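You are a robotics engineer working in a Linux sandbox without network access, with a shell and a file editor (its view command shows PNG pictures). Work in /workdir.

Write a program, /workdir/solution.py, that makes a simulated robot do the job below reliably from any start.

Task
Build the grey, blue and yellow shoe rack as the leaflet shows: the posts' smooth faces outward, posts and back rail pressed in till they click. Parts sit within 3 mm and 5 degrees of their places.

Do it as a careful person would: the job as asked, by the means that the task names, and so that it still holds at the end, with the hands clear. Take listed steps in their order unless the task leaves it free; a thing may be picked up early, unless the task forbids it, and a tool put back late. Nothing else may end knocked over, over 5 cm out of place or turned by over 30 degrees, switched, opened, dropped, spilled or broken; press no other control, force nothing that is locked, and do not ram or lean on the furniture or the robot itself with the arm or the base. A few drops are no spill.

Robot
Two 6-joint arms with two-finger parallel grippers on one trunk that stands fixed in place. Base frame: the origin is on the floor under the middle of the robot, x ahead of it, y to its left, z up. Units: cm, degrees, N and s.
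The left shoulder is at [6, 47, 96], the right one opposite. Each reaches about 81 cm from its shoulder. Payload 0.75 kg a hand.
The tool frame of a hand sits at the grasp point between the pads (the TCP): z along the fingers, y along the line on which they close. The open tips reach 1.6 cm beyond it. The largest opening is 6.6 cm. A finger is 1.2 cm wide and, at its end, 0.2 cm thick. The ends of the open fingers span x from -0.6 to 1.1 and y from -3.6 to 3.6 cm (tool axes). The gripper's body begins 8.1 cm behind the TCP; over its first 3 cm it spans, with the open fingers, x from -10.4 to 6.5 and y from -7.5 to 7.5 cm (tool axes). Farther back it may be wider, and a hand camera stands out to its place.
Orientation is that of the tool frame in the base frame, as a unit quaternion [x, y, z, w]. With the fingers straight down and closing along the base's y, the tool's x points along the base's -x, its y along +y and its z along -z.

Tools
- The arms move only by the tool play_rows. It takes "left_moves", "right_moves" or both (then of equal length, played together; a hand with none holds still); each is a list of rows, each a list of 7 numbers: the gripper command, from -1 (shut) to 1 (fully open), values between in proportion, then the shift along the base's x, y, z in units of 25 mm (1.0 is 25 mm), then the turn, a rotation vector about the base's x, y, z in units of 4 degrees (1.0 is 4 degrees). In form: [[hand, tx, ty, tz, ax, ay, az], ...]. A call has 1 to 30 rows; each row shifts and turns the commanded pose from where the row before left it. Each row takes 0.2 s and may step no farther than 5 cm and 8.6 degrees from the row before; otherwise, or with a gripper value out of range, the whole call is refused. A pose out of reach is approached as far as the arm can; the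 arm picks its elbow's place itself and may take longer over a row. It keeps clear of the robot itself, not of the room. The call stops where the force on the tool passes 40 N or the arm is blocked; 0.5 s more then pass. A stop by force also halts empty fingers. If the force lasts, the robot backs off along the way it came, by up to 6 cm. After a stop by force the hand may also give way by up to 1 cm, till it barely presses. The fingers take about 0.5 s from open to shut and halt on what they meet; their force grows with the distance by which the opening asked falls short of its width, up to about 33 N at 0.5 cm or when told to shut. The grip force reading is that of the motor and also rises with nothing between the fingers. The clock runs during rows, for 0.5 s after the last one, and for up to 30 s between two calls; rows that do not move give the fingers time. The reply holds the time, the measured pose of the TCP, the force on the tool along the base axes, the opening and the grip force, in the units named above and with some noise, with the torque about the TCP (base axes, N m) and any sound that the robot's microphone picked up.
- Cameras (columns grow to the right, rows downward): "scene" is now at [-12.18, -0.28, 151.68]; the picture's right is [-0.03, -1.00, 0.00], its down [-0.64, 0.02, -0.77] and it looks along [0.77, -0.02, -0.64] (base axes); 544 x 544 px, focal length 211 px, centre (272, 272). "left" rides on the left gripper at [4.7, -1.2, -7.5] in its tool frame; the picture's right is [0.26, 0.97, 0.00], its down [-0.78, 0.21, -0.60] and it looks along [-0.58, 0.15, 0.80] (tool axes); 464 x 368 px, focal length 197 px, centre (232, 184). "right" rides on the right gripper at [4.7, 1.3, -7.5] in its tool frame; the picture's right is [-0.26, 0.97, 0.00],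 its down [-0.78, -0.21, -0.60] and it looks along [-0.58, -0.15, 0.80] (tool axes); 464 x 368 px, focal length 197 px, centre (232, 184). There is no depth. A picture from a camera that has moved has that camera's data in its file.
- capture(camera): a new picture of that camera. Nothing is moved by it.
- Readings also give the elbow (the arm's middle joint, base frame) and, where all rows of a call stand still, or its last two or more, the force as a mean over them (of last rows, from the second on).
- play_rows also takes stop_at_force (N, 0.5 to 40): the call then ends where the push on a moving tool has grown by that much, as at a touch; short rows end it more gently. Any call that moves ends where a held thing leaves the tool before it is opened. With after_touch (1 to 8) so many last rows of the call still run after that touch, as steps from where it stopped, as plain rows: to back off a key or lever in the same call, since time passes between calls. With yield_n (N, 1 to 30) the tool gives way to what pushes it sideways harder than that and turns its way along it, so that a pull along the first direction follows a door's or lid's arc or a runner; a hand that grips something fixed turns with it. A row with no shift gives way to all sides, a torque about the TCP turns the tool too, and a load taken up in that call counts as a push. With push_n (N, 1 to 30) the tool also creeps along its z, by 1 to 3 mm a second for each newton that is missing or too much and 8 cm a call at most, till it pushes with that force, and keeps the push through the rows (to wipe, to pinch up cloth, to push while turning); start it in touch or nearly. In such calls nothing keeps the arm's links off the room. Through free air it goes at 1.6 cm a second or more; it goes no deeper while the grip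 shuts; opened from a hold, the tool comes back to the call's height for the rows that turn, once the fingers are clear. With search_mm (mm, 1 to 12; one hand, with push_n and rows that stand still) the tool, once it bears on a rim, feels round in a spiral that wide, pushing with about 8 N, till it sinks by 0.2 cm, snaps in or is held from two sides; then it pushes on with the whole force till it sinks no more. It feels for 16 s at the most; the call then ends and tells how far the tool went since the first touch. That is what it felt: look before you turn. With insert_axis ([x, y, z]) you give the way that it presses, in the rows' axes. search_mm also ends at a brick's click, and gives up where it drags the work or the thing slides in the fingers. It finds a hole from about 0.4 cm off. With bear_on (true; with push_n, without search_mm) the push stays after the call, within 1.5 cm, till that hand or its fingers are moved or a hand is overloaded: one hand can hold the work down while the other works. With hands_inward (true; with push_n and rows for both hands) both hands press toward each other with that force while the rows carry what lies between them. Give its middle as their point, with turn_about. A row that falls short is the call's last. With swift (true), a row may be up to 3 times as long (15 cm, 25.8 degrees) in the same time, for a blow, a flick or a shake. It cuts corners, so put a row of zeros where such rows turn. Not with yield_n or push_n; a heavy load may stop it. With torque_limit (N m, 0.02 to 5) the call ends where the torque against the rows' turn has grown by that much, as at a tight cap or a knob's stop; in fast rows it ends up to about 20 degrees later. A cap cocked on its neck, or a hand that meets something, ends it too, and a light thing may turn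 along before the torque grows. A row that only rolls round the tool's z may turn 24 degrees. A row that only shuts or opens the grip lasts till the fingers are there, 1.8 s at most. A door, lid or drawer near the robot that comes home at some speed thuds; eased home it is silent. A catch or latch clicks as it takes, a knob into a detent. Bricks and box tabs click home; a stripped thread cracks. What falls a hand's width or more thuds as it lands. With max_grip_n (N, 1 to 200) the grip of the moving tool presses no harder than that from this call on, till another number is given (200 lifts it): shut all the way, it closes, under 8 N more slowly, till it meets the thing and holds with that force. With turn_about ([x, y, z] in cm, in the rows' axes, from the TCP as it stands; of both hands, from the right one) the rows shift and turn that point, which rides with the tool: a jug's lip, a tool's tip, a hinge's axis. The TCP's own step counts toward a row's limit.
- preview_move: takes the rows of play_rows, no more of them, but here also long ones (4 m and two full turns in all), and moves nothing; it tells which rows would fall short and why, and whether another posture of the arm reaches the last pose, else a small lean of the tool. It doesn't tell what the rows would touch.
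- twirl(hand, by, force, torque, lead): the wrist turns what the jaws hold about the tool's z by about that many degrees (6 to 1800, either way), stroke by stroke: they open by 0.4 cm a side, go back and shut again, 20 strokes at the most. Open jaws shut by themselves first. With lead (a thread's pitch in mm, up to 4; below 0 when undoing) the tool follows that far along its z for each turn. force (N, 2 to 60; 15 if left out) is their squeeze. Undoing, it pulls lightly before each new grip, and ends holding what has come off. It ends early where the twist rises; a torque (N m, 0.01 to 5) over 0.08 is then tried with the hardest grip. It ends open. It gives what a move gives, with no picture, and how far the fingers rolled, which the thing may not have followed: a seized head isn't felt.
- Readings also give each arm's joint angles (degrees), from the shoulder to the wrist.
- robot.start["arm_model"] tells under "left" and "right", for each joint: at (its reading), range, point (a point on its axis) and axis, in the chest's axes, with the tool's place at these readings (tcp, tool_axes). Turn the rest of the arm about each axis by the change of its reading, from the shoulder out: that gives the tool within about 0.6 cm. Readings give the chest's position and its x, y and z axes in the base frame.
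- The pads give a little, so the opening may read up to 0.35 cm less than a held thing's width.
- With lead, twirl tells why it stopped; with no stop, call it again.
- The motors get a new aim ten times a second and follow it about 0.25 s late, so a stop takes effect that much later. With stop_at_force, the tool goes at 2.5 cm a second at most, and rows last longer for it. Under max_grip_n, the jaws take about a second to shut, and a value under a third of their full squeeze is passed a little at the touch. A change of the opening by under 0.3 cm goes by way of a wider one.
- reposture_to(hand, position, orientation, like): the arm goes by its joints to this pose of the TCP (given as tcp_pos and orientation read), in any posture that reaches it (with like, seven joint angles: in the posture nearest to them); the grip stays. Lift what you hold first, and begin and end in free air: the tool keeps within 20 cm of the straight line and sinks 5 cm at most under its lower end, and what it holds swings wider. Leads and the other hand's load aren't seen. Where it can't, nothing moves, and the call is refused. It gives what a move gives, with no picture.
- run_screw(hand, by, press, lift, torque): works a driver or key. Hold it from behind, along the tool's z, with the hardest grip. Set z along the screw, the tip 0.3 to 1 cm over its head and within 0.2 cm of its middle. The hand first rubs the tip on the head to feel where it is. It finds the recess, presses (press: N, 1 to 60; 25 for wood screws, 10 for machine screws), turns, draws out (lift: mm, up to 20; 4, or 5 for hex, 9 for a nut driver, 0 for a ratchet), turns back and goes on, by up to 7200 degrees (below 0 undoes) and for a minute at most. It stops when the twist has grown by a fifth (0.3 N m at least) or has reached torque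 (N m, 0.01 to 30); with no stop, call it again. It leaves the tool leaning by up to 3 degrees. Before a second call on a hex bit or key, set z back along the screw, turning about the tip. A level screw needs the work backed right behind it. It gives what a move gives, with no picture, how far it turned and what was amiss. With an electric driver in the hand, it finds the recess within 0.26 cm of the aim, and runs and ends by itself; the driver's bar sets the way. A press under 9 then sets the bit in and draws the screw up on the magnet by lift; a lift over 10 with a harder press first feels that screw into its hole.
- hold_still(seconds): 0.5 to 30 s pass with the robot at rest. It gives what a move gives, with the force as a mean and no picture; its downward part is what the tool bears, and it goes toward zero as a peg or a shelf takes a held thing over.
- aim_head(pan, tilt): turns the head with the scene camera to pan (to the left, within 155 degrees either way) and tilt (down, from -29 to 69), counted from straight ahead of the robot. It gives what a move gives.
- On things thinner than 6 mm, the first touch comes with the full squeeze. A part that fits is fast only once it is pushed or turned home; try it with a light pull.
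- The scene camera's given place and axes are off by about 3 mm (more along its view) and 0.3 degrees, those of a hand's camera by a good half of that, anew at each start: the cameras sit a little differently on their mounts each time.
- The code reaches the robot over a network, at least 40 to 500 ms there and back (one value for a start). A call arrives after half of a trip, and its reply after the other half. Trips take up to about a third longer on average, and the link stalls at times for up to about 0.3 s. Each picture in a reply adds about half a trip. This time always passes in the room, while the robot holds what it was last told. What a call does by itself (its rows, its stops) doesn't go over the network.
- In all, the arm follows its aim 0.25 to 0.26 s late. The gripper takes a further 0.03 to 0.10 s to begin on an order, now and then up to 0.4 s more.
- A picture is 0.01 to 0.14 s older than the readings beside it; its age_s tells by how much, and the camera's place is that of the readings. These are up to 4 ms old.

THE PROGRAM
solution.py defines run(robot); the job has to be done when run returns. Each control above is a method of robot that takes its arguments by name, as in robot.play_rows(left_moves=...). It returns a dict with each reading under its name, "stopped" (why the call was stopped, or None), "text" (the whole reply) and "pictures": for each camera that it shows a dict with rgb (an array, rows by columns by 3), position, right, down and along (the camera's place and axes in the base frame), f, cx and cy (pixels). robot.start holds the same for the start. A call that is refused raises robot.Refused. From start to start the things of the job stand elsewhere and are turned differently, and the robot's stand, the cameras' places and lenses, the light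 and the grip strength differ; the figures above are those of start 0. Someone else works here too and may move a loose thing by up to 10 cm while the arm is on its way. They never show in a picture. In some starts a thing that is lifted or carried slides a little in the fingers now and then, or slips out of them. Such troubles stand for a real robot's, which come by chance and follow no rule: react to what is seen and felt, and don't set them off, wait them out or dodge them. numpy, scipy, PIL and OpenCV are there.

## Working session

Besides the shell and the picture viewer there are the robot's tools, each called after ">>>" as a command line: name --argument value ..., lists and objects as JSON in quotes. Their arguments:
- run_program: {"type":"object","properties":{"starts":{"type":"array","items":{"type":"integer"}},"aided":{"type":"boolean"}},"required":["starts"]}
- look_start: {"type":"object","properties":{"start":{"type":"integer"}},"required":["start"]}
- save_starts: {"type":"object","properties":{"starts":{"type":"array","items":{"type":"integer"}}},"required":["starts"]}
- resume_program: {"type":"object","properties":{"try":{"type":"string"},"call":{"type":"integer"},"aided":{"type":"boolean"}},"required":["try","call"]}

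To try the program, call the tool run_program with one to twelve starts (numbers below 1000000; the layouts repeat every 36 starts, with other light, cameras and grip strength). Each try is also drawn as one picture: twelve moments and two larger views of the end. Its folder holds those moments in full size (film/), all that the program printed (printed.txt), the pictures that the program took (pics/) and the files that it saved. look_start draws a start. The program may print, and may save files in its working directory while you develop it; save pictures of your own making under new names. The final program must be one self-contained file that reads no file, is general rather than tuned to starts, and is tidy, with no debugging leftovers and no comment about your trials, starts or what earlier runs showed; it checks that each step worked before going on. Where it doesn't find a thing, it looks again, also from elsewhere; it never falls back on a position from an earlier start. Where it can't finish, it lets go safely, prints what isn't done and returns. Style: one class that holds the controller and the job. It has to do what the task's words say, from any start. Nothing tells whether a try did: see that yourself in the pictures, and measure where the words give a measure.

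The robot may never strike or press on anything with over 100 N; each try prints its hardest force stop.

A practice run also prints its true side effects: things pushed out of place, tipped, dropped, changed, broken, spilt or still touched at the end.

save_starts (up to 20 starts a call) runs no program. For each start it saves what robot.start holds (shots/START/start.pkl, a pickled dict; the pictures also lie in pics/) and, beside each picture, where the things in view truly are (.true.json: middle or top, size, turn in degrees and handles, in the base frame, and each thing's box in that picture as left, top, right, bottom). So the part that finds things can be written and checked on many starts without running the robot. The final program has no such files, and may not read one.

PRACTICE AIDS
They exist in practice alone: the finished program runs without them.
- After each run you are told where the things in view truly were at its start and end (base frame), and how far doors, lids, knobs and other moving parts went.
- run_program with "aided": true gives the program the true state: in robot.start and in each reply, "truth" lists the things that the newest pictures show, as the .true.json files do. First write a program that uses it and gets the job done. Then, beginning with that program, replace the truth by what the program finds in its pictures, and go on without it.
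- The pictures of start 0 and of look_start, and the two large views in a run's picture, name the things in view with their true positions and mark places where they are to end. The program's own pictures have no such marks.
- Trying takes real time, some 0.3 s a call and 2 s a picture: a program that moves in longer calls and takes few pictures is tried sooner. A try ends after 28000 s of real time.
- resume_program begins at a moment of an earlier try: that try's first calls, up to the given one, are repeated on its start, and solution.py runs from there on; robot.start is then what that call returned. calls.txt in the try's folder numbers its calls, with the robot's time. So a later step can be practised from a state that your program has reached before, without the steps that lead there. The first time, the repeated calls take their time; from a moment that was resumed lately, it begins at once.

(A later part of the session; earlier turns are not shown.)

```bash
cd /workdir; ls; wc -l src/*.py dev/*.py; cat src/a_geom.py
```

```text
dev
pics
runs
shots
solution.py
src
start0
   193 src/a_geom.py
   274 src/b_see.py
   132 src/c_arm.py
   183 src/d_kit.py
   266 src/e_core.py
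   113 src/f_plan.py
    80 src/g_hands.py
    32 dev/armfit.py
   107 dev/base.py
    14 dev/crop.py
    18 dev/dv.py
    18 dev/e1.py
    27 dev/e2.py
    32 dev/e3.py
    40 dev/e4.py
    38 dev/e5.py
    32 dev/e6.py
    28 dev/fake.py
    63 dev/fitshape.py
    21 dev/kin.py
    13 dev/mont.py
     7 dev/rawpic.py
    73 dev/shapes.py
     9 dev/surv.py
   134 dev/tail.py
     9 dev/tr.py
    27 dev/x1.py
    28 dev/x2.py
    21 dev/x3.py
    37 dev/x4.py
  2069 total
from functools import cache
from types import SimpleNamespace as Rec

import cv2
import numpy as np
from scipy.linalg import block_diag
from scipy.sparse.csgraph import dijkstra
from scipy.spatial.transform import Rotation

EX, EY, EZ = np.eye(3)


# ---------------------------------------------------------------- poses

def rot(vector):
    """Rotation matrix of a rotation vector in degrees."""
    return cv2.Rodrigues(np.radians(np.asarray(vector, float)))[0]


def rotvec(matrix):
    return Rotation.from_matrix(matrix[:3, :3]).as_rotvec(degrees=True)


def frame(position=(0, 0, 0), rotation=None):
    """Pose matrices (any leading shape) of positions and rotations."""
    position, rotation = np.asarray(position, float), np.eye(3) if rotation is None else rotation
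    T = np.zeros(np.broadcast_shapes(position.shape[:-1], rotation.shape[:-2]) + (4, 4))
    T[..., :3, :3], T[..., :3, 3], T[..., 3, 3] = rotation, position, 1
    return T


def upright(x, y, z, yaw=0.0):
    return frame((x, y, z), rot((0, 0, yaw)))


def inv(T):
    back = np.swapaxes(T[..., :3, :3], -1, -2)
    return frame(-(back @ T[..., :3, 3:])[..., 0], back)


def apply(T, points):
    """Points moved by a pose; a stack of poses gives a stack of point sets."""
    shift = T[:3, 3] if T.ndim == 2 else T[..., None, :3, 3]
    return np.asarray(points, float) @ np.swapaxes(T[..., :3, :3], -1, -2) + shift


def moved(T, shift=(0, 0, 0), turn=(0, 0, 0), about=None):
    """T shifted and turned along the base axes; the turn is about its origin or the given point."""
    pivot = T[:3, 3] if about is None else np.asarray(about, float)
    R = rot(turn)
    return frame(pivot + R @ (T[:3, 3] - pivot) + shift, R @ T[:3, :3])


def gap(A, B):
    """Shift (cm) and turn (degrees) that take pose A to pose B, in the base axes."""
    return B[:3, 3] - A[:3, 3], rotvec(B[:3, :3] @ A[:3, :3].T)


def norm(v):
    return np.linalg.norm(v, axis=-1)


def unit(v):
    v = np.asarray(v, float)
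    return v / np.maximum(norm(v), 1e-12)[..., None]


def yaw_of(T):
    return np.degrees(np.arctan2(T[1, 0] - T[0, 1], T[0, 0] + T[1, 1]))


def tilt_of(T):
    return np.degrees(np.arccos(np.clip(T[2, 2], -1, 1)))


def wrap(angle):
    return (angle + 180) % 360 - 180


# ---------------------------------------------------------------- meshes

def loft(rings):
    """Closed surface through a stack of rings; ring points i and -1-i face each other."""
    rings = np.asarray(rings, float)
    n, m = rings.shape[:2]
    faces = []
    for k in range(n - 1):
        for i in range(m):
            a, b = k * m + i, k * m + (i + 1) % m
            faces += [(a, b, b + m), (a, b + m, a + m)]
    top = (n - 1) * m
    for i in range(m // 2 - 1):
        a, b, c, d = i, i + 1, m - 2 - i, m - 1 - i
        faces += [(a, c, b), (a, d, c), (top + a, top + b, top + c), (top + a, top + c, top + d)]
    V, F = rings.reshape(-1, 3), np.array(faces)
    if np.einsum('ij,ij', V[F[:, 0]], np.cross(V[F[:, 1]], V[F[:, 2]])) < 0:
        F = F[:, ::-1]
    return V, F


def prism(outline, z0, z1):
    return loft([[(x, y, z) for x, y in outline] for z in (z0, z1)])


def block(x0, x1, y0, y1, z0, z1):
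    return prism([(x0, y0), (x1, y0), (x1, y1), (x0, y1)], z0, z1)


def mesh(pieces, marks=()):
    """Triangles with their edges; marks are outlines of dark openings, counter-clockwise from outside."""
    starts = np.cumsum([0] + [len(v) for v, _ in pieces])
    V = np.vstack([v for v, _ in pieces])
    F = np.vstack([f + s for (_, f), s in zip(pieces, starts)])
    N = unit(np.cross(V[F[:, 1]] - V[F[:, 0]], V[F[:, 2]] - V[F[:, 0]]))
    owner = {(a, b): k for k, f in enumerate(F.tolist()) for a, b in zip(f, f[1:] + f[:1])}
    E = np.array([(a, b, k, owner[b, a]) for (a, b), k in owner.items() if a < b])
    left, right = N[E[:, 2]], N[E[:, 3]]
    bend = np.sum(left * right, 1)
    convex = np.sum(np.cross(left, right) * (V[E[:, 1]] - V[E[:, 0]]), 1) > 0
    keep = convex & (bend < 0.99999)
    ends, left, right, sharp = V[E[keep, :2]], left[keep], right[keep], bend[keep] < 0.6
    index = E[keep, :2]
    is_mark = np.zeros(len(ends), bool)
    for outline in marks:
        P = np.asarray(outline, float)
        up = np.tile(unit(np.cross(P[1] - P[0], P[2] - P[1])), (len(P), 1))
        ids = len(V) + np.arange(len(P))
        V = np.vstack([V, P])
        index = np.vstack([index, np.column_stack([ids, np.roll(ids, -1)])])
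        left, right = np.vstack([left, up]), np.vstack([right, up])
        sharp, is_mark = np.append(sharp, [True] * len(P)), np.append(is_mark, [True] * len(P))
    return Rec(V=V, F=F, N=N, index=index, left=left, right=right, sharp=sharp, mark=is_mark,
               middle=(V.min(0) + V.max(0)) / 2)


# ---------------------------------------------------------------- solids: sets of boxes, for clearance and shadows

def boxes(bounds, T=np.eye(4)):
    """Boxes from rows (x0, x1, y0, y1, z0, z1) given in the frame T."""
    bounds = np.array(bounds, float).reshape(-1, 3, 2)
    return Rec(T=T @ frame(bounds.mean(2)), half=np.abs(np.diff(bounds)[..., 0]) / 2)


def joined(solids):
    return Rec(T=np.concatenate([s.T for s in solids]), half=np.concatenate([s.half for s in solids]))


def carried(T, solid, grow=0.0):
    return Rec(T=T @ solid.T, half=solid.half + grow)


def beads(solid, least=0.3):
    """Spheres (x, y, z, radius) that fill a solid."""
    found = []
    for T, half in zip(solid.T, solid.half):
        radius = max(half.min(), least)
        span = np.maximum(half - 0.9 * radius, 0)
        axes = [np.linspace(-s, s, int(np.ceil(s / radius - 0.3)) + 1) if s > 0.3 * radius else [0] for s in span]
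        points = apply(T, np.stack(np.meshgrid(*axes), -1).reshape(-1, 3))
        found.append(np.column_stack([points, np.full(len(points), radius)]))
    return np.vstack(found)


def clearance(points, radii, solid, limit=4.0):
    """Least distance (up to the limit) between each set of spheres, points[k], and a solid."""
    flat = points.reshape(-1, 3).astype(np.float32)
    radii = np.broadcast_to(radii, points.shape[:-1]).reshape(-1).astype(np.float32)
    reach = np.einsum('kij,kj->ki', np.abs(solid.T[:, :3, :3]), solid.half) + limit + radii.max()
    low, high = solid.T[:, :3, 3] - reach, solid.T[:, :3, 3] + reach
    least, (x, y, z) = np.full(len(flat), limit, np.float32), np.ascontiguousarray(flat.T)
    for k in np.flatnonzero(np.all((low < (x.max(), y.max(), z.max())) & (high > (x.min(), y.min(), z.min())), 1)):
        (x0, y0, z0), (x1, y1, z1) = low[k].tolist(), high[k].tolist()
        near = np.flatnonzero((z < z1) & (y > y0) & (y < y1) & (x > x0) & (x < x1) & (z > z0))
        out = np.abs(solid.T[k, :3, :3].T @ (flat[near] - solid.T[k, :3, 3]).T) - solid.half[k, :, None]
        distance = np.sqrt(np.sum(np.maximum(out, 0) ** 2, 0)) + np.minimum(out.max(0), 0)
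        least[near] = np.minimum(least[near], distance - radii[near])
    return least.reshape(points.shape[:-1]).min(-1)


def shadowed(eye, points, solid, allowance=0.4):
    """Which points a solid hides from the eye; what lies just within its surface doesn't count."""
    rays = points - eye
    length = norm(rays)
    offset = solid.T[:, :3, 3] - eye
    along = offset @ (rays / length[:, None]).T
    k, i = np.nonzero(np.sum(offset ** 2, 1)[:, None] - along ** 2 < np.sum(solid.half ** 2, 1)[:, None])
    start = -np.einsum('ki,kij->kj', offset, solid.T[:, :3, :3])[k]
    step = np.einsum('ki,kij->kj', rays[i], solid.T[k, :3, :3]) + 1e-9
    a, b = (-solid.half[k] - start) / step, (solid.half[k] - start) / step
    enter, leave = np.minimum(a, b).max(1), np.maximum(a, b).min(1)
    hidden = np.zeros(len(points), bool)
    hidden[i[(enter < leave) & (leave > 0) & (enter < 1 - allowance / length[i])]] = True
    return hidden
```

```bash
cd /workdir; cat src/b_see.py
```

```text
# ---------------------------------------------------------------- pictures

def ramp(value, low, high):
    return np.clip((value - low) / (high - low), 0, 1)


def camera_pose(picture):
    left, _, right = np.linalg.svd(np.column_stack([picture['right'], picture['down'], picture['along']]))
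    return frame(picture['position'], left @ right)


def lens_of(picture):
    return Rec(f=picture['f'], centre=np.array([picture['cx'], picture['cy']]) - 0.5, size=np.array(picture['rgb'].shape[1::-1]))


def make_view(picture, grey):
    """A picture prepared for fitting; grey is the plastic's colour as this camera sees it."""
    rgb = picture['rgb'].astype(np.float32)
    view = Rec(rgb=rgb, image=np.sqrt(rgb / 255), T=camera_pose(picture), free=np.ones(rgb.shape[:2], np.float32), screens={},
               **vars(lens_of(picture)))
    paint(view, grey)
    return view


def paint(view, grey):
    """Work out for every pixel how well it matches each of the kit's colours."""
    red, green, blue = (np.log(cv2.GaussianBlur(view.rgb, (0, 0), 0.7) + 3) - np.log(grey + 3)).transpose(2, 0, 1)
    cool, fresh = blue - red, 2 * green - red - blue
    is_blue = ramp(cool, 0.25, 0.5)
    is_yellow = ramp(-cool, 0.65, 0.95) * ramp(fresh, 0.3, 0.5)
    is_grey = ramp(cool - 0.15 * np.maximum(green, -0.4), -0.12, -0.03) * (1 - is_blue) * ramp(-fresh, -0.5, -0.3) * ramp(green, -2.0, -1.5)
    is_wood = ramp(-cool, 0.25, 0.36) * (1 - is_yellow) * ramp(green, -1.0, -0.7) * ramp(fresh, -0.1, 0.0)
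    dark = ramp(cv2.dilate(green, np.ones((9, 9))) - green, 0.2, 0.6)
    colours = {'blue': is_blue, 'yellow': is_yellow, 'grey': is_grey, 'wood': is_wood, 'hole': dark}
    view.colours = {name: value.astype(np.float32) for name, value in colours.items()}
    view.cache = {}


def clear_of_fingers(view, mount, width):
    """Mask of a hand camera's picture that leaves out its own fingers."""
    rings = ((1.6, -0.45, 0.85, 0, 0.25), (-4.4, -2.3, 2.6, 0.2, 2.2), (-5.6, -2.5, 2.6, 0.4, 2.4), (-7.5, -2, 2, 0.4, 2.4))
    free = np.ones(view.size[::-1], np.uint8)
    for s in (1, -1):
        corners = [(x, s * (width / 2 + y), z) for z, x0, x1, y0, y1 in rings for x in (x0, x1) for y in (y0, y1)]
        cv2.fillConvexPoly(free, cv2.convexHull(np.round(pixels(view, apply(inv(mount), corners))).astype(np.int32)), 0)
    return cv2.erode(free, np.ones((9, 9))).astype(np.float32)


def blurred(view, name, scale):
    """A colour map, or the stack of edge maps for eight directions, smoothed over so many pixels."""
    if (name, scale) not in view.cache:
        if name != 'edges':
            maps = cv2.GaussianBlur(view.colours[name] * view.free, (0, 0), scale)
        elif scale:
            maps = cv2.GaussianBlur(blurred(view, name, 0), (0, 0), scale) * (1 + scale) ** 0.7
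        else:
            smooth = cv2.GaussianBlur(view.image, (0, 0), 0.8)
            gx, gy = cv2.Sobel(smooth, -1, 1, 0) / 8, cv2.Sobel(smooth, -1, 0, 1) / 8
            xx, xy, yy = [np.einsum('ijk,ijk->ij', a, b) for a, b in ((gx, gx), (gx, gy), (gy, gy))]
            strength = np.sqrt(xx + yy)
            thin = strength / (0.012 + cv2.dilate(strength, np.ones((5, 5))))
            weight = thin ** 2 * view.free / np.maximum(np.hypot(xx - yy, 2 * xy), 1e-9)
            angle = np.arange(8) * np.pi / 4
            turns = np.array([np.cos(angle), np.sin(angle)], np.float32)
            maps = np.maximum(np.dstack([(xx - yy) * weight, 2 * xy * weight]) @ turns, 0) ** 2
        view.cache[name, scale] = maps
    return view.cache[name, scale]


def pixels(view, points):
    """Picture coordinates of points given in the camera's frame."""
    return points[..., :2] / np.maximum(points[..., 2:], 0.3) * view.f + view.centre


def lookup(image, uv):
    shape = uv.shape[:-1]
    if not uv.size:
        return np.zeros(shape + image.shape[2:], np.float32)
    grid = np.clip(uv, -9, 9999).astype(np.float32).reshape(-1, shape[-1], 2)
    return cv2.remap(image, grid, None, cv2.INTER_LINEAR, borderMode=cv2.BORDER_REPLICATE).reshape(shape + image.shape[2:])


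def inside(view, uv, margin=4):
    return np.all((uv > margin) & (uv < view.size - 1 - margin), -1)


def select(samples, keep):
    return Rec(**{name: value[keep] for name, value in vars(samples).items()})


def depth_at(view, shape, T, uv):
    """Depth of a mesh (at pose T in the base frame) along the rays through the pixels; inf where they miss it."""
    depth = np.full(len(uv), np.inf)
    T = inv(view.T) @ T
    X, some = apply(T, shape.V), np.arange(len(uv))
    if X[:, 2].min() > 0.5:
        corners = pixels(view, X)
        some = np.flatnonzero(np.all((uv >= corners.min(0)) & (uv <= corners.max(0)), 1))
    if not len(some) or X[:, 2].max() < 0:
        return depth
    tri, normal = X[shape.F], shape.N @ T[:3, :3].T
    offset = np.sum(normal * tri[:, 0], 1)
    keep = (offset < 0) & (tri[:, :, 2].max(1) > 0)
    tri, normal, offset = tri[keep], normal[keep], offset[keep]
    rays = np.column_stack([(uv[some] - view.centre) / view.f, np.ones(len(some))]).astype(np.float32)
    sides = np.cross(np.roll(tri, -1, 1), tri).astype(np.float32)
    i, k = np.nonzero((rays @ sides[:, 0].T >= 0) & (rays @ sides[:, 1].T >= 0) & (rays @ sides[:, 2].T >= 0))
    np.minimum.at(depth, some[i], offset[k] / np.minimum(np.sum(rays[i] * normal[k], 1), -1e-9))
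    return depth


def in_sight(view, points, skip=()):
    """Which points lie in the picture with no known thing, other than those to skip, in front of them."""
    X = apply(inv(view.T), points)
    uv = pixels(view, X)
    seen = inside(view, uv) & (X[:, 2] > 2) & (lookup(view.free, uv) > 0.9)
    screens = [solid for name, solid in view.screens.items() if name not in skip]
    if screens and seen.any():
        seen[seen] = ~shadowed(view.T[:3, 3], points[seen], joined(screens))
    return seen


RIM, CREASE, HOLE = range(3)


def outline(view, body, T, spacing):
    """Points along those edges of a body at pose T that the view shows."""
    shape, C = body.shape, inv(view.T) @ T
    eye = inv(C)[:3, 3]
    A, B = shape.V[shape.index[:, 0]], shape.V[shape.index[:, 1]]
    front_l, front_r = np.sum((eye - A) * shape.left, 1) > 0, np.sum((eye - A) * shape.right, 1) > 0
    rim = front_l != front_r
    a, b = apply(C, A), apply(C, B)
    edges = np.flatnonzero((rim | (shape.sharp & front_l)) & (np.maximum(a[:, 2], b[:, 2]) > 2))
    a, b = a[edges], b[edges]
    length = norm(np.cross(b - a, unit(a + b))) * view.f / np.maximum((a[:, 2] + b[:, 2]) / 2, 5)
    length *= np.where(shape.mark[edges], max(1.0, spacing / 1.5), 1)
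    count = np.diff(np.floor(np.r_[0, np.cumsum(length)] / spacing + 0.5)).astype(int)
    edge = np.repeat(edges, count)
    t = (np.arange(count.sum()) - np.repeat(np.cumsum(count) - count, count) + 0.5) / np.repeat(count, count)
    samples = Rec(point=A[edge] + t[:, None] * (B - A)[edge], edge=edge, t=t,
                  along=unit(B - A)[edge] * np.where(front_l[edge], 1, -1)[:, None],
                  kind=np.where(shape.mark[edge], HOLE, np.where(rim[edge], RIM, CREASE)))
    X, uv, normal, _ = placed(view, T, samples, np.zeros(3))
    seen = in_sight(view, apply(T, samples.point), [body.name])
    some = np.flatnonzero(seen)
    beside = uv + 0.3 * normal * (samples.kind == RIM)[:, None]
    seen[some] = depth_at(view, shape, T, beside[some]) > X[some, 2] * 0.99 - 0.1
    return select(samples, seen)


def placed(view, T, samples, pivot):
    """Camera coordinates, pixels and outward normals of outline points, and how the points move along
    those normals as the body shifts (cm) and turns (degrees) about the pivot."""
    C = inv(view.T) @ T
    X = apply(C, samples.point)
    uv = pixels(view, X)
    tangent = unit(pixels(view, X + 0.01 * samples.along @ C[:3, :3].T) - uv)
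    normal = np.column_stack([-tangent[:, 1], tangent[:, 0]])
    depth = np.maximum(X[:, 2:], 0.5)
    pull = np.column_stack([normal, -np.sum(normal * X[:, :2], 1) / depth[:, 0]]) * view.f / depth @ view.T[:3, :3].T
    return X, uv, normal, np.hstack([pull, np.radians(np.cross(apply(T, samples.point) - pivot, pull))])


def measure(view, colour, kind, uv, normal, reach):
    """Offset along the normal to the best edge within reach of each point, and the trust put in it."""
    offsets = np.arange(-reach - 2, reach + 2.01, 0.5)
    line, aside = uv[:, None] + offsets[:, None] * normal[:, None], normal[:, None, ::-1] * (1, -1)
    middle, flank_a, flank_b = (lookup(view.image, line + k * aside) for k in (0, 1, -1))
    profile = (middle + flank_a + flank_b) / 3
    step = profile[:, 2:] - profile[:, :-2]
    strength = norm(step)
    peak = (strength[:, 3:-3] >= strength[:, 4:-2]) & (strength[:, 3:-3] >= strength[:, 2:-4])
    match = lookup(view.colours[colour], line)
    fitting = np.where((kind == RIM)[:, None], 0.35 + 0.65 * match[:, :-8] * (1 - 0.5 * match[:, 8:]), 0.7)
    fitting = np.where((kind == HOLE)[:, None], step[:, 3:-3].sum(-1) > 0, fitting)
    skew = norm(flank_a - flank_b)[:, 4:-4] / 2
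    value = ramp(strength[:, 3:-3] - skew, 0.008, 0.05) * peak * fitting
    k = (value * np.exp(-(offsets[4:-4] / reach) ** 2)).argmax(1)
    i = np.arange(len(k))
    a, b, c = strength[i, k + 2], strength[i, k + 3], strength[i, k + 4]
    return offsets[k + 4] + np.clip(0.25 * (a - c) / np.minimum(a - 2 * b + c, -1e-6), -0.3, 0.3), value[i, k]


def stirred(T, twists, pivot):
    """Poses that come of T by twists (shift in cm, turn in degrees about the pivot, base axes)."""
    R = Rotation.from_rotvec(twists[..., 3:], degrees=True).as_matrix()
    return frame(pivot + twists[..., :3] + R @ (T[:3, 3] - pivot), R @ T[:3, :3])


def twist_to(T, goal, pivot):
    R = goal[:3, :3] @ T[:3, :3].T
    return np.r_[goal[:3, 3] - pivot - R @ (T[:3, 3] - pivot), rotvec(R)]


def search(sights, cov, rng, count=2000):
    """Move the sights (a body at pose T in a view, each) together, within their joint spread cov,
    to where outlines and colours match best."""
    outlines = [outline(s.view, s.body, s.T, 3) for s in sights]
    outlines = [select(samples, samples.kind != CREASE) for samples in outlines]
    shares = np.sqrt([len(samples.kind) for samples in outlines])
    if shares.max() < 3:
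        return
    sets, effect = [], np.zeros_like(cov)
    for k, (s, samples) in enumerate(zip(sights, outlines)):
        samples = select(samples, rng.permutation(len(samples.kind))[:int(180 * shares[k] / shares.sum())])
        if len(samples.kind):
            _, _, normal, slope = placed(s.view, s.T, samples, s.pivot)
            effect[6 * k:6 * k + 6, 6 * k:6 * k + 6] = slope.T @ slope
            sets.append((k, s, samples, normal))
    total, root = sum(len(samples.kind) for _, _, samples, _ in sets), np.linalg.cholesky(cov)
    power, ways = np.linalg.eigh(root.T @ effect @ root / total)
    if power.sum() < 1.5:
        return
    power, ways = power[power > 0.1], (root @ ways[:, power > 0.1]).T.reshape(-1, len(sights), 6)
    cloud = rng.normal(size=(count if power.sum() > 25 else count // 3, len(power)))
    cloud *= rng.uniform(0.5, 1.5, (len(cloud), 1))
    cloud[0] = 0
    for scale in [s for s in (6, 4, 3, 2, 1.4, 1, 1) if s <= max(np.sqrt(power.sum()) / 2.2, 1)]:
        score = -0.004 * total * np.sum(cloud ** 2, 1)
        for k, s, samples, normal in sets:
            score += likeness(s.view, s.body.colour, stirred(s.T, cloud @ ways[:, k], s.pivot), samples, normal, scale)
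        best = cloud[np.argsort(-score)[:20]]
        steps = rng.normal(size=(600, len(power))) * rng.uniform(0.3, 1.6, (600, 1)) / np.sqrt(3 + 5 * power / scale ** 2)
        cloud = np.vstack([best, np.repeat(best, 30, 0) + steps])
    for k, s in enumerate(sights):
        s.T = stirred(s.T, best[0] @ ways[:, k], s.pivot)


def likeness(view, colour, poses, samples, normal, scale):
    """For each pose, how well the outline's points meet edges and the body's colour, at a blur of scale pixels."""
    C = (inv(view.T) @ poses).astype(np.float32)
    x, y, z = (C[:, k, :3] @ samples.point.T.astype(np.float32) + C[:, k, 3:] for k in range(3))
    z = view.f / np.maximum(z, 1)
    (cx, cy), (width, height) = view.centre.tolist(), view.size.tolist()
    u, v = np.clip(x * z + cx, 0, width - 1), np.clip(y * z + cy, 0, height - 1)
    rim, (du, dv) = samples.kind == RIM, (normal.T * (scale + 0.6)).astype(np.float32)
    paint_map = blurred(view, colour, 0.7 * scale)
    score = cv2.remap(paint_map, u - du, v - dv, cv2.INTER_LINEAR) - 0.8 * cv2.remap(paint_map, u + du, v + dv, cv2.INTER_LINEAR)
    score = score @ rim.astype(np.float32)
    if not rim.all():
        score += 1.5 * cv2.remap(blurred(view, 'hole', scale), u[:, ~rim], v[:, ~rim], cv2.INTER_LINEAR).sum(1)
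    turn = np.round(np.arctan2(dv, du) * 8 / np.pi).astype(np.int32) % 8
    cell = ((v + 0.5).astype(np.int32) * width + (u + 0.5).astype(np.int32)) * 8 + turn
    return score + 1.5 * blurred(view, 'edges', 0.8 * scale).take(cell).sum(1)


def refine(sights, cov, reaches=(3, 2.5, 2, 1.5)):
    """Least-squares fit of the sights' outlines to the edges, with the joint spread cov about their expected
    poses. Notes in each what its picture tells (info, pull) and the share of its outline that found an edge."""
    outlines = [outline(s.view, s.body, s.T, 2.5) for s in sights]
    prior = np.linalg.inv(cov)
    for reach in reaches:
        for s, samples in zip(sights, outlines):
            _, uv, normal, s.slope = placed(s.view, s.T, samples, s.pivot)
            s.offset, s.trust = measure(s.view, s.body.colour, samples.kind, uv, normal, reach)
            # Neighbouring points err alike, so a long outline counts for less than its number of points.
            s.weight = s.trust * np.where(samples.kind == CREASE, 0.3, 1) / (0.7 + 0.004 * s.trust.sum())
        start = np.concatenate([twist_to(s.expected, s.T, s.pivot) for s in sights])
        change = np.zeros((len(sights), 6))
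        for _ in range(4):
            for s, step in zip(sights, change):
                weighted = s.slope.T * s.weight / (1 + ((s.offset - s.slope @ step) / (0.4 * reach)) ** 2) ** 2
                s.info, s.pull = weighted @ s.slope, weighted @ s.offset
            change = np.linalg.solve(block_diag(*[s.info for s in sights]) + prior,
                                     np.concatenate([s.pull for s in sights]) - prior @ start).reshape(-1, 6)
        for s, step in zip(sights, change):
            s.T, s.pull, s.offset = stirred(s.T, step, s.pivot), s.pull - s.info @ step, s.offset - s.slope @ step
    for s, samples in zip(sights, outlines):
        hit = (np.abs(s.offset) < 1) * ramp(s.trust, 0, 0.3)
        main, holes = samples.kind != CREASE, samples.kind == HOLE
        s.count, s.support, s.holes = main.sum(), hit[main].sum() / max(main.sum(), 1), np.array([hit[holes].sum(), holes.sum()])
```

```bash
cd /workdir; cat src/c_arm.py src/d_kit.py
```

```text
# ---------------------------------------------------------------- the arms

SIDES = {'left': -1, 'right': 1}
UPPER, FORE, HAND = np.array([5.95, 0, 30.0]), 30.0, 19.98
# The wrist is kept bent to one side, so that every tool pose has one posture.
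LOW = np.array([-80, -75, 42, -172, 12, -172.0])
HIGH = np.array([115, 68, 168, 172, 122, 172.0])


def other(hand):
    return 'left' if hand == 'right' else 'right'


def shoulder(hand):
    return np.array([6.0, -47.0 * SIDES[hand], 96.0])


def spin(axis, angle):
    """Rotation matrices about a coordinate axis for an array of angles in degrees."""
    angle = np.radians(angle)
    R = np.zeros(np.shape(angle) + (3, 3))
    i, j = (axis + 1) % 3, (axis + 2) % 3
    R[..., axis, axis] = 1
    R[..., i, i] = R[..., j, j] = np.cos(angle)
    R[..., j, i] = np.sin(angle)
    R[..., i, j] = -R[..., j, i]
    return R


def links(hand, q):
    """Joint axes, joint places, elbow, wrist and tool pose for joint angles (any leading shape)."""
    q, s = np.asarray(q, float), SIDES[hand]
    waist = spin(2, s * q[..., 0])
    upper = waist @ spin(1, q[..., 1])
    fore = upper @ spin(1, q[..., 2])
    rolled = fore @ spin(2, s * q[..., 3])
    tool = rolled @ spin(1, q[..., 4]) @ spin(2, s * q[..., 5])
    elbow = shoulder(hand) + upper @ UPPER
    wrist = elbow + FORE * fore[..., 2]
    base = np.broadcast_to(shoulder(hand), elbow.shape)
    axes = np.stack([s * waist[..., 2], waist[..., 1], waist[..., 1], s * fore[..., 2], rolled[..., 1], s * tool[..., 2]], -2)
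    places = np.stack([base, base, elbow, wrist, wrist, wrist], -2)
    return Rec(axes=axes, places=places, elbow=elbow, wrist=wrist, T=frame(wrist + HAND * tool[..., 2], tool))


def joints_for(hand, T):
    """Joint angles for tool poses (any leading shape); see slack for whether they can be taken."""
    s, R = SIDES[hand], T[..., :3, :3]
    w = T[..., :3, 3] - HAND * R[..., 2] - shoulder(hand)
    upper, offset = norm(UPPER), np.arctan2(UPPER[0], UPPER[2])
    bend = np.arccos(np.clip((norm(w) ** 2 - upper ** 2 - FORE ** 2) / (2 * upper * FORE), -1, 1))
    waist = np.degrees(np.arctan2(w[..., 1], w[..., 0]))
    lift = np.arctan2(norm(w[..., :2]), w[..., 2]) - np.arctan2(FORE * np.sin(bend), upper + FORE * np.cos(bend))
    M = np.swapaxes(spin(2, waist) @ spin(1, np.degrees(lift + bend)), -1, -2) @ R
    rest = np.degrees([lift - offset, bend + offset, s * np.arctan2(M[..., 1, 2], M[..., 0, 2]),
                       np.arccos(np.clip(M[..., 2, 2], -1, 1)), s * np.arctan2(M[..., 2, 1], -M[..., 2, 0])])
    return np.stack([s * waist, *rest], -1)


def slack(q):
    """Degrees left to the nearest limit; below zero the posture is out of reach."""
    return np.minimum(q - LOW, HIGH - q).min(-1)


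def hand_solid(hand, width):
    """Fingers, gripper body and cameras in the tool frame."""
    finger = np.array([(-0.6, 1.05, 0, 0.5, 0.4, 1.6), (-1.15, 1.45, 0, 1.0, -1.0, 0.4), (-1.7, 2.0, 0, 1.6, -2.8, -1.0),
                       (-2.5, 2.6, 0.2, 2.4, -8.1, -2.8)]) + (0, 0, width / 2, width / 2, 0, 0)
    y = 1.3 * SIDES[hand]
    return boxes([*finger, *finger * (1, 1, -1, -1, 1, 1), (-2.3, 2.3, -7.5, 7.5, -11.3, -8.1), (-11.5, -2.3, -2.4, 2.4, -14, -8.6),
                  (2.3, 6.7, y - 1.6, y + 1.6, -10.2, -7.1), (-3, 3, -3, 3, -22.5, -11.3)])


def limb_solid(hand, q):
    """Forearm and upper arm in the base frame."""
    arm = links(hand, q)
    fore = np.column_stack([np.cross(arm.axes[1], unit(arm.wrist - arm.elbow)), arm.axes[1], unit(arm.wrist - arm.elbow)])
    upper = np.column_stack([np.cross(arm.axes[1], unit(arm.elbow - shoulder(hand))), arm.axes[1], unit(arm.elbow - shoulder(hand))])
    return joined([boxes((-3, 3, -3.5, 3.5, -3, 32), frame(arm.elbow, fore)), boxes((-5, 4, -5, 5, 0, 33), frame(shoulder(hand), upper))])


def room_for(hand, q, spheres, solid, limit=4.0):
    """Clearance from a solid of the arm at the postures q; spheres are those that ride with the tool."""
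    arm = links(hand, q)
    along = np.linspace(0, 1, 9)[:, None]
    points = np.concatenate([apply(arm.T, spheres[:, :3]), arm.elbow[:, None] + along * (arm.wrist - arm.elbow)[:, None]], 1)
    return clearance(points, np.r_[spheres[:, 3], np.full(9, 3.8)], solid, limit)


def strides(a, b, length):
    """Postures from a to b, so spaced that nothing on the arm goes much farther than length between two."""
    count = int(np.ceil(norm((b - a) * (0.9, 0.9, 0.7, 0.35, 0.45, 0.25)) / length))
    return np.linspace(a, b, max(count, 1) + 1)


def route(start, goal, room, rng, margin=2.5):
    """Postures that lead from start to goal with clearance, or None; room(q) gives the clearance of postures."""
    ends = np.array([start, goal])
    tight = np.minimum(room(ends), margin) - 0.35
    weights = np.array([0.9, 0.9, 0.7, 0.3, 0.4, 0.2])

    def free(q, margin):
        away = norm((q[:, None] - ends) * weights)
        return room(q) >= np.minimum(margin, (tight + 0.12 * np.maximum(away - 2, 0)).min(1))

    if free(strides(start, goal, 1.5), margin).all():
        return ends
    for count, margin in ((80, margin), (250, margin), (500, 0.6 * margin)):
        mix = np.clip(rng.uniform(-0.3, 1.3, (count, 1)), 0, 1)
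        spread = rng.uniform(0.1, 1, (count, 1)) * min(count / 120, 1.8)
        nodes = start + mix * (goal - start) + spread * (rng.normal(size=(count, 6)) * (14, 14, 14, 35, 25, 35) - (0, 14, 5, 0, 0, 0))
        nodes = np.clip(nodes, LOW + 2, HIGH - 2)
        nodes = np.vstack([ends, nodes[free(nodes, margin)]])
        cost, known = norm((nodes[:, None] - nodes) * weights) + 4, set()
        cost[0, 1] = 0
        for _ in range(count):
            lengths, before = dijkstra(cost, indices=0, return_predecessors=True)
            if not np.isfinite(lengths[1]):
                break
            path = [1]
            while path[0]:
                path.insert(0, before[path[0]])
            for a, b in zip(path, path[1:]):
                if (a, b) not in known and not free(strides(nodes[a], nodes[b], 1.5), margin).all():
                    cost[a, b] = cost[b, a] = 0
                    break
                known.add((a, b))
            else:
                return nodes[path]
    return None


# ---------------------------------------------------------------- the kit
# A post has its origin at the foot, on the middle of its smooth face, x outward and z up. A shelf has its origin on
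# the middle of its top, y toward the back. The rail has its origin at the foot of its back, the board on its top.

TABLE = 74.0
WIDE, DEEP, ROUND, THICK = 12.52, 13.02, 2.70, 1.7
POST, PEG, WALL, RAIL = 13.13, 1.46, 0.76, 4.45
LEVELS = POST * np.array([0, 0.012, 0.035, 0.07, 0.11, 0.16, 0.25, 0.45, 0.62, 0.74, 0.82, 0.88, 0.93, 0.965, 0.988, 1])
STANDING = np.array([[1, 0, 0], [0, 0, 1], [0, -1, 0.0]])


def bend(along, depth, radius):
    """Plan of the points that lie so far along, and so deep under, a flat or rounded face."""
    along, depth = np.broadcast_arrays(np.asarray(along, float), depth)
    if not radius:
        return np.stack([-depth, along], -1)
    angle = np.clip(along / radius, -np.pi / 4, np.pi / 4)
    extra, r = along - angle * radius, radius - depth
    return np.stack([r * np.cos(angle) - extra * np.sin(angle) - radius, r * np.sin(angle) + extra * np.cos(angle)], -1)


def face_at(along, radius):
    """Frame on such a face, x outward."""
    return upright(*bend(along, 0.0, radius), 0, np.clip(np.degrees(along / radius), -45, 45) if radius else 0)


def level(T, plan, z=0.0):
    return apply(T, np.column_stack([plan, np.full(len(plan), z)]))


def oblong(T, half, near, far):
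    return level(T, [(-near, -half), (-near, half), (-far, half), (-far, -half)])


def corner_site(side, back=DEEP):
    cut = ROUND * (1 - np.sqrt(0.5))
    return upright(side * (WIDE - cut), back - cut, 0, 90 - 45 * side)


def side_site(side):
    return upright(side * WIDE, -5.51, 0, 90 - 90 * side)


def post_shape(radius, widths, peg, tabs):
    rings = []
    for z, width in zip(LEVELS, widths):
        arc = np.linspace(-1, 1, 7) * min(radius * np.pi / 4, width - 0.05) if radius else []
        along = np.r_[-width, arc, width]
        rings.append(level(np.eye(4), np.vstack([bend(along, 0.0, radius), bend(along, WALL, radius)[::-1]]), z))
    pegs = [prism(oblong(face_at(s, radius), 0.555, 0.28, 0.65)[:, :2], -PEG, 0) for s in (-peg, peg)]
    return mesh([loft(rings), *pegs, *[prism(oblong(face_at(s, radius), 0.56, 0.25, 0.63)[:, :2], POST, 14.44) for s in tabs]])


def shelf_shape():
    def ring(inset, z):
        corner = level(corner_site(1), bend(np.linspace(-1, 1, 7) * ROUND * np.pi / 4, inset, ROUND), z)
        return np.vstack([corner, (corner * (-1, 1, 1))[::-1], corner * (-1, -1, 1), (corner * (1, -1, 1))[::-1]])
    holes = [oblong(site, 0.63, 0.24, 0.75) for side in (1, -1) for s in (1, -1)
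             for site in (corner_site(side) @ face_at(2.16 * s, ROUND), side_site(side) @ face_at(1.55 * s, 0))]
    return mesh([loft([ring(-0.08, -THICK), ring(-0.08, -0.3), ring(0.0, 0)])], holes)


def rail_shape():
    def ring(z):
        along = np.r_[-3.03, np.linspace(-1, 1, 7) * ROUND * np.pi / 4]
        outer, inner = (level(corner_site(1, 0), bend(along, depth, ROUND), z) for depth in (0.0, WALL))
        return np.vstack([outer, (outer * (-1, 1, 1))[::-1], inner * (-1, 1, 1), inner[::-1]])
    pegs = [prism(oblong(corner_site(side, 0) @ face_at(2.17 * s, ROUND), 0.555, 0.28, 0.65)[:, :2], -PEG, 0)
            for side in (1, -1) for s in (1, -1)]
    return mesh([loft([ring(0), ring(RAIL)]), *pegs])


def corner_solid(T, spans):
    """A rounded wall from rows (half its length, from z, to z)."""
    solids = [boxes((-WALL - 0.05, 0, -0.85, 0.85, spans[0][1], spans[-1][2]), T)]
    for s in (1, -1):
        solids += [boxes((-WALL, 0, -1.0 * s, (width - 1.8) * s, z0, z1), T @ face_at(1.8 * s, ROUND)) for width, z0, z1 in spans]
    return joined(solids)


def board_blocks():
    holders = [(x - 3.6, x + 3.6, y - 3, y + 3, 0, 1.6) for x in (-10.46, 0.54) for y in (21.45, 30.45, -20.9, -29.9)]
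    bars = [(-10.9, 3.1, *sorted((y + s, y + 2.2 * s)), 0, 4.7) for y in (40.25, -40.5) for s in (1, -1)]
    return [(-17, 17, -44, 44, -0.9, 0), *holders, *bars, (7.3, 8.3, -39.4, -13.8, 0, 1.0), (12.1, 13.0, -39.4, -13.8, 0, 2.5)]


KINDS = {
    'side post': Rec(
        shape=post_shape(0, [3.29, 3.29, 2.64, 2.18, 1.91, 1.63, 1.55, 1.51, 1.56, 1.71, 1.99, 2.35, 2.78, 3.22, 3.78, 3.78],
                         1.54, (-3.09, 0, 3.09)),
        solid=boxes([(-WALL, 0, -w, w, z0, z1) for w, z0, z1 in ((2.1, -PEG, 0), (3.2, 0, 0.8), (1.7, 0.8, 11), (2.7, 11, 12.3), (3.7, 12.3, 14.44))])),
    'corner post': Rec(
        shape=post_shape(ROUND, [3.05, 3.05, 2.64, 2.31, 2.14, 2.02, 1.97, 1.97, 1.99, 2.05, 2.14, 2.31, 2.62, 3.07, 3.7, 3.7], 2.175, (0,)),
        solid=joined([corner_solid(np.eye(4), ((2.9, -PEG, 0.8), (2.05, 0.8, 11.7), (3.5, 11.7, POST))), boxes((-WALL, 0, -0.6, 0.6, POST, 14.44))])),
    'shelf': Rec(shape=shelf_shape(), solid=boxes([(-12.6, 12.6, -11.6, 11.6, -THICK, 0), (-11.1, 11.1, -13.1, 13.1, -THICK, 0)])),
    'rail': Rec(shape=rail_shape(), solid=joined([boxes((-10.2, 10.2, -WALL, 0, 0, RAIL)),
                                                  *[corner_solid(corner_site(side, 0), ((3.0, -PEG, RAIL),)) for side in (1, -1)]])),
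    'board': Rec(shape=mesh([block(*bounds) for bounds in board_blocks()]), solid=boxes(board_blocks())),
}


def grip_set(rows):
    """Grips from rows (point, way of the fingers, closing line, width, cost to hold, cost to press in), each both ways up."""
    rows = [(frame(point, np.column_stack([np.cross(s * closing, way), s * closing, way])), *rest)
            for point, way, closing, *rest in rows for s in (1, -1)]
    return Rec(**dict(zip(('T', 'width', 'hold', 'press'), map(np.array, zip(*rows)))))


def leaning(pitch, toward):
    """The way straight down, swung by pitch degrees toward a level direction."""
    return np.sin(np.radians(pitch)) * toward - np.cos(np.radians(pitch)) * EZ


def post_grips(corner):
    rows = []
    for s in (1, -1):
        for pitch in (0, 10) if corner else (0, 15, 30, 45, 60):
            if pitch or s > 0:
                rows.append(((-0.4, 0, 12.5 if corner else 11.8), leaning(s * pitch, EY), EX, 0.8, pitch / 60, pitch / 40))
        for z in (2.8, 5.2, 8.0):
            for pitch in (60, 75, 90, 110, 130) if corner else (35, 50, 70, 90, 110, 130):
                rows.append(((-0.63, 0.3 * s, z) if corner else (-0.38, 0, z), leaning(s * pitch, EY), EX, 1.3 if corner else 0.8,
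                             0.6 if corner else 0.2, 1.2 if corner else 0.8))
        for z in (4.0, 6.8):
            for pitch in (45, 60, 75, 90, 110, 130):
                rows.append(((-0.8 if corner else -0.38, 0, z), leaning(s * pitch, EX), EY, 3.6 if corner else 3.05, 0.6, 1.3))
            for pitch in (70, 90, 110):
                ground = 0 if s > 0 and corner else (-2.05 if corner else -0.38 + 0.38 * s)
                point = np.array([ground - 0.3 * s, 0, z]) - 1.6 * leaning(s * pitch, EX) - 0.6 * s * abs(np.cos(np.radians(pitch))) * EX
                rows.append((point, leaning(s * pitch, EX), EY, 3.6 if corner else 3.05, 1.0 + abs(pitch - 90) / 60, 2.5))
    return grip_set(rows)


def shelf_grips():
    rows = []
    for k in range(4):
        T = upright(0, 0, -THICK / 2, 90 * k)
        out, half = (WIDE, DEEP) if k % 2 == 0 else (DEEP, WIDE)
        for along in (-9.5, -5.0, -1.5, 1.5, 5.0, 9.5):
            for swing in (-45, -22, 0, 22, 45):
                if along * swing >= 0 or abs(along) < 9:
                    rows.append((apply(T, (out - 1.6, along, 0)), T[:3, :3] @ rot((0, 0, swing)) @ -EX, EZ, THICK,
                                 abs(along) / 12 + abs(swing) / 90, abs(along) / 12 + abs(swing) / 90))
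    return grip_set(rows)


def rail_grips():
    rows = []
    for x in (-7.5, -4, 0, 4, 7.5):
        for pitch in (-60, -45, -30, -15, 0, 15, 30, 45, 60, 150, 180, 210):
            rows.append(((x, -WALL / 2, 2.7 if pitch < 90 else 1.8), leaning(pitch, EX), EY, 0.8, abs(x) / 10 + min(abs(pitch), 60) / 120,
                         abs(x) / 3 + abs(pitch) / 60))
    return grip_set(rows)


KINDS['side post'].grips, KINDS['corner post'].grips = post_grips(False), post_grips(True)
KINDS['shelf'].grips, KINDS['rail'].grips = shelf_grips(), rail_grips()
OPENING, BACK = 2.2, 4.5


def backed(T, distance):
    return T @ frame((0, 0, -distance))


@cache
def hand_spheres(hand, width):
    return beads(hand_solid(hand, width))


@cache
def grips_of(kind):
    """The grips of a kind in which the open hand keeps off the part, and which pairs leave room for both hands."""
    grips, solid = KINDS[kind].grips, KINDS[kind].solid
    spheres = np.array([hand_spheres('left', width + OPENING) for width in grips.width])
    points = np.stack([apply(backed(grips.T, back), spheres[..., :3]) for back in (0, 2, BACK)], 1)
    keep = clearance(points, spheres[:, None, :, 3], solid).min(1) > 0.15
    grips, points, spheres = select(grips, keep), points[keep][:, ::2], spheres[keep]
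    room = np.array([clearance(points, spheres[:, None, :, 3], carried(T, hand_solid('right', width + OPENING)), 2.0).min(1)
                     for T, width in zip(grips.T, grips.width)])
    grips.apart = np.minimum(room, room.T)
    return grips
```

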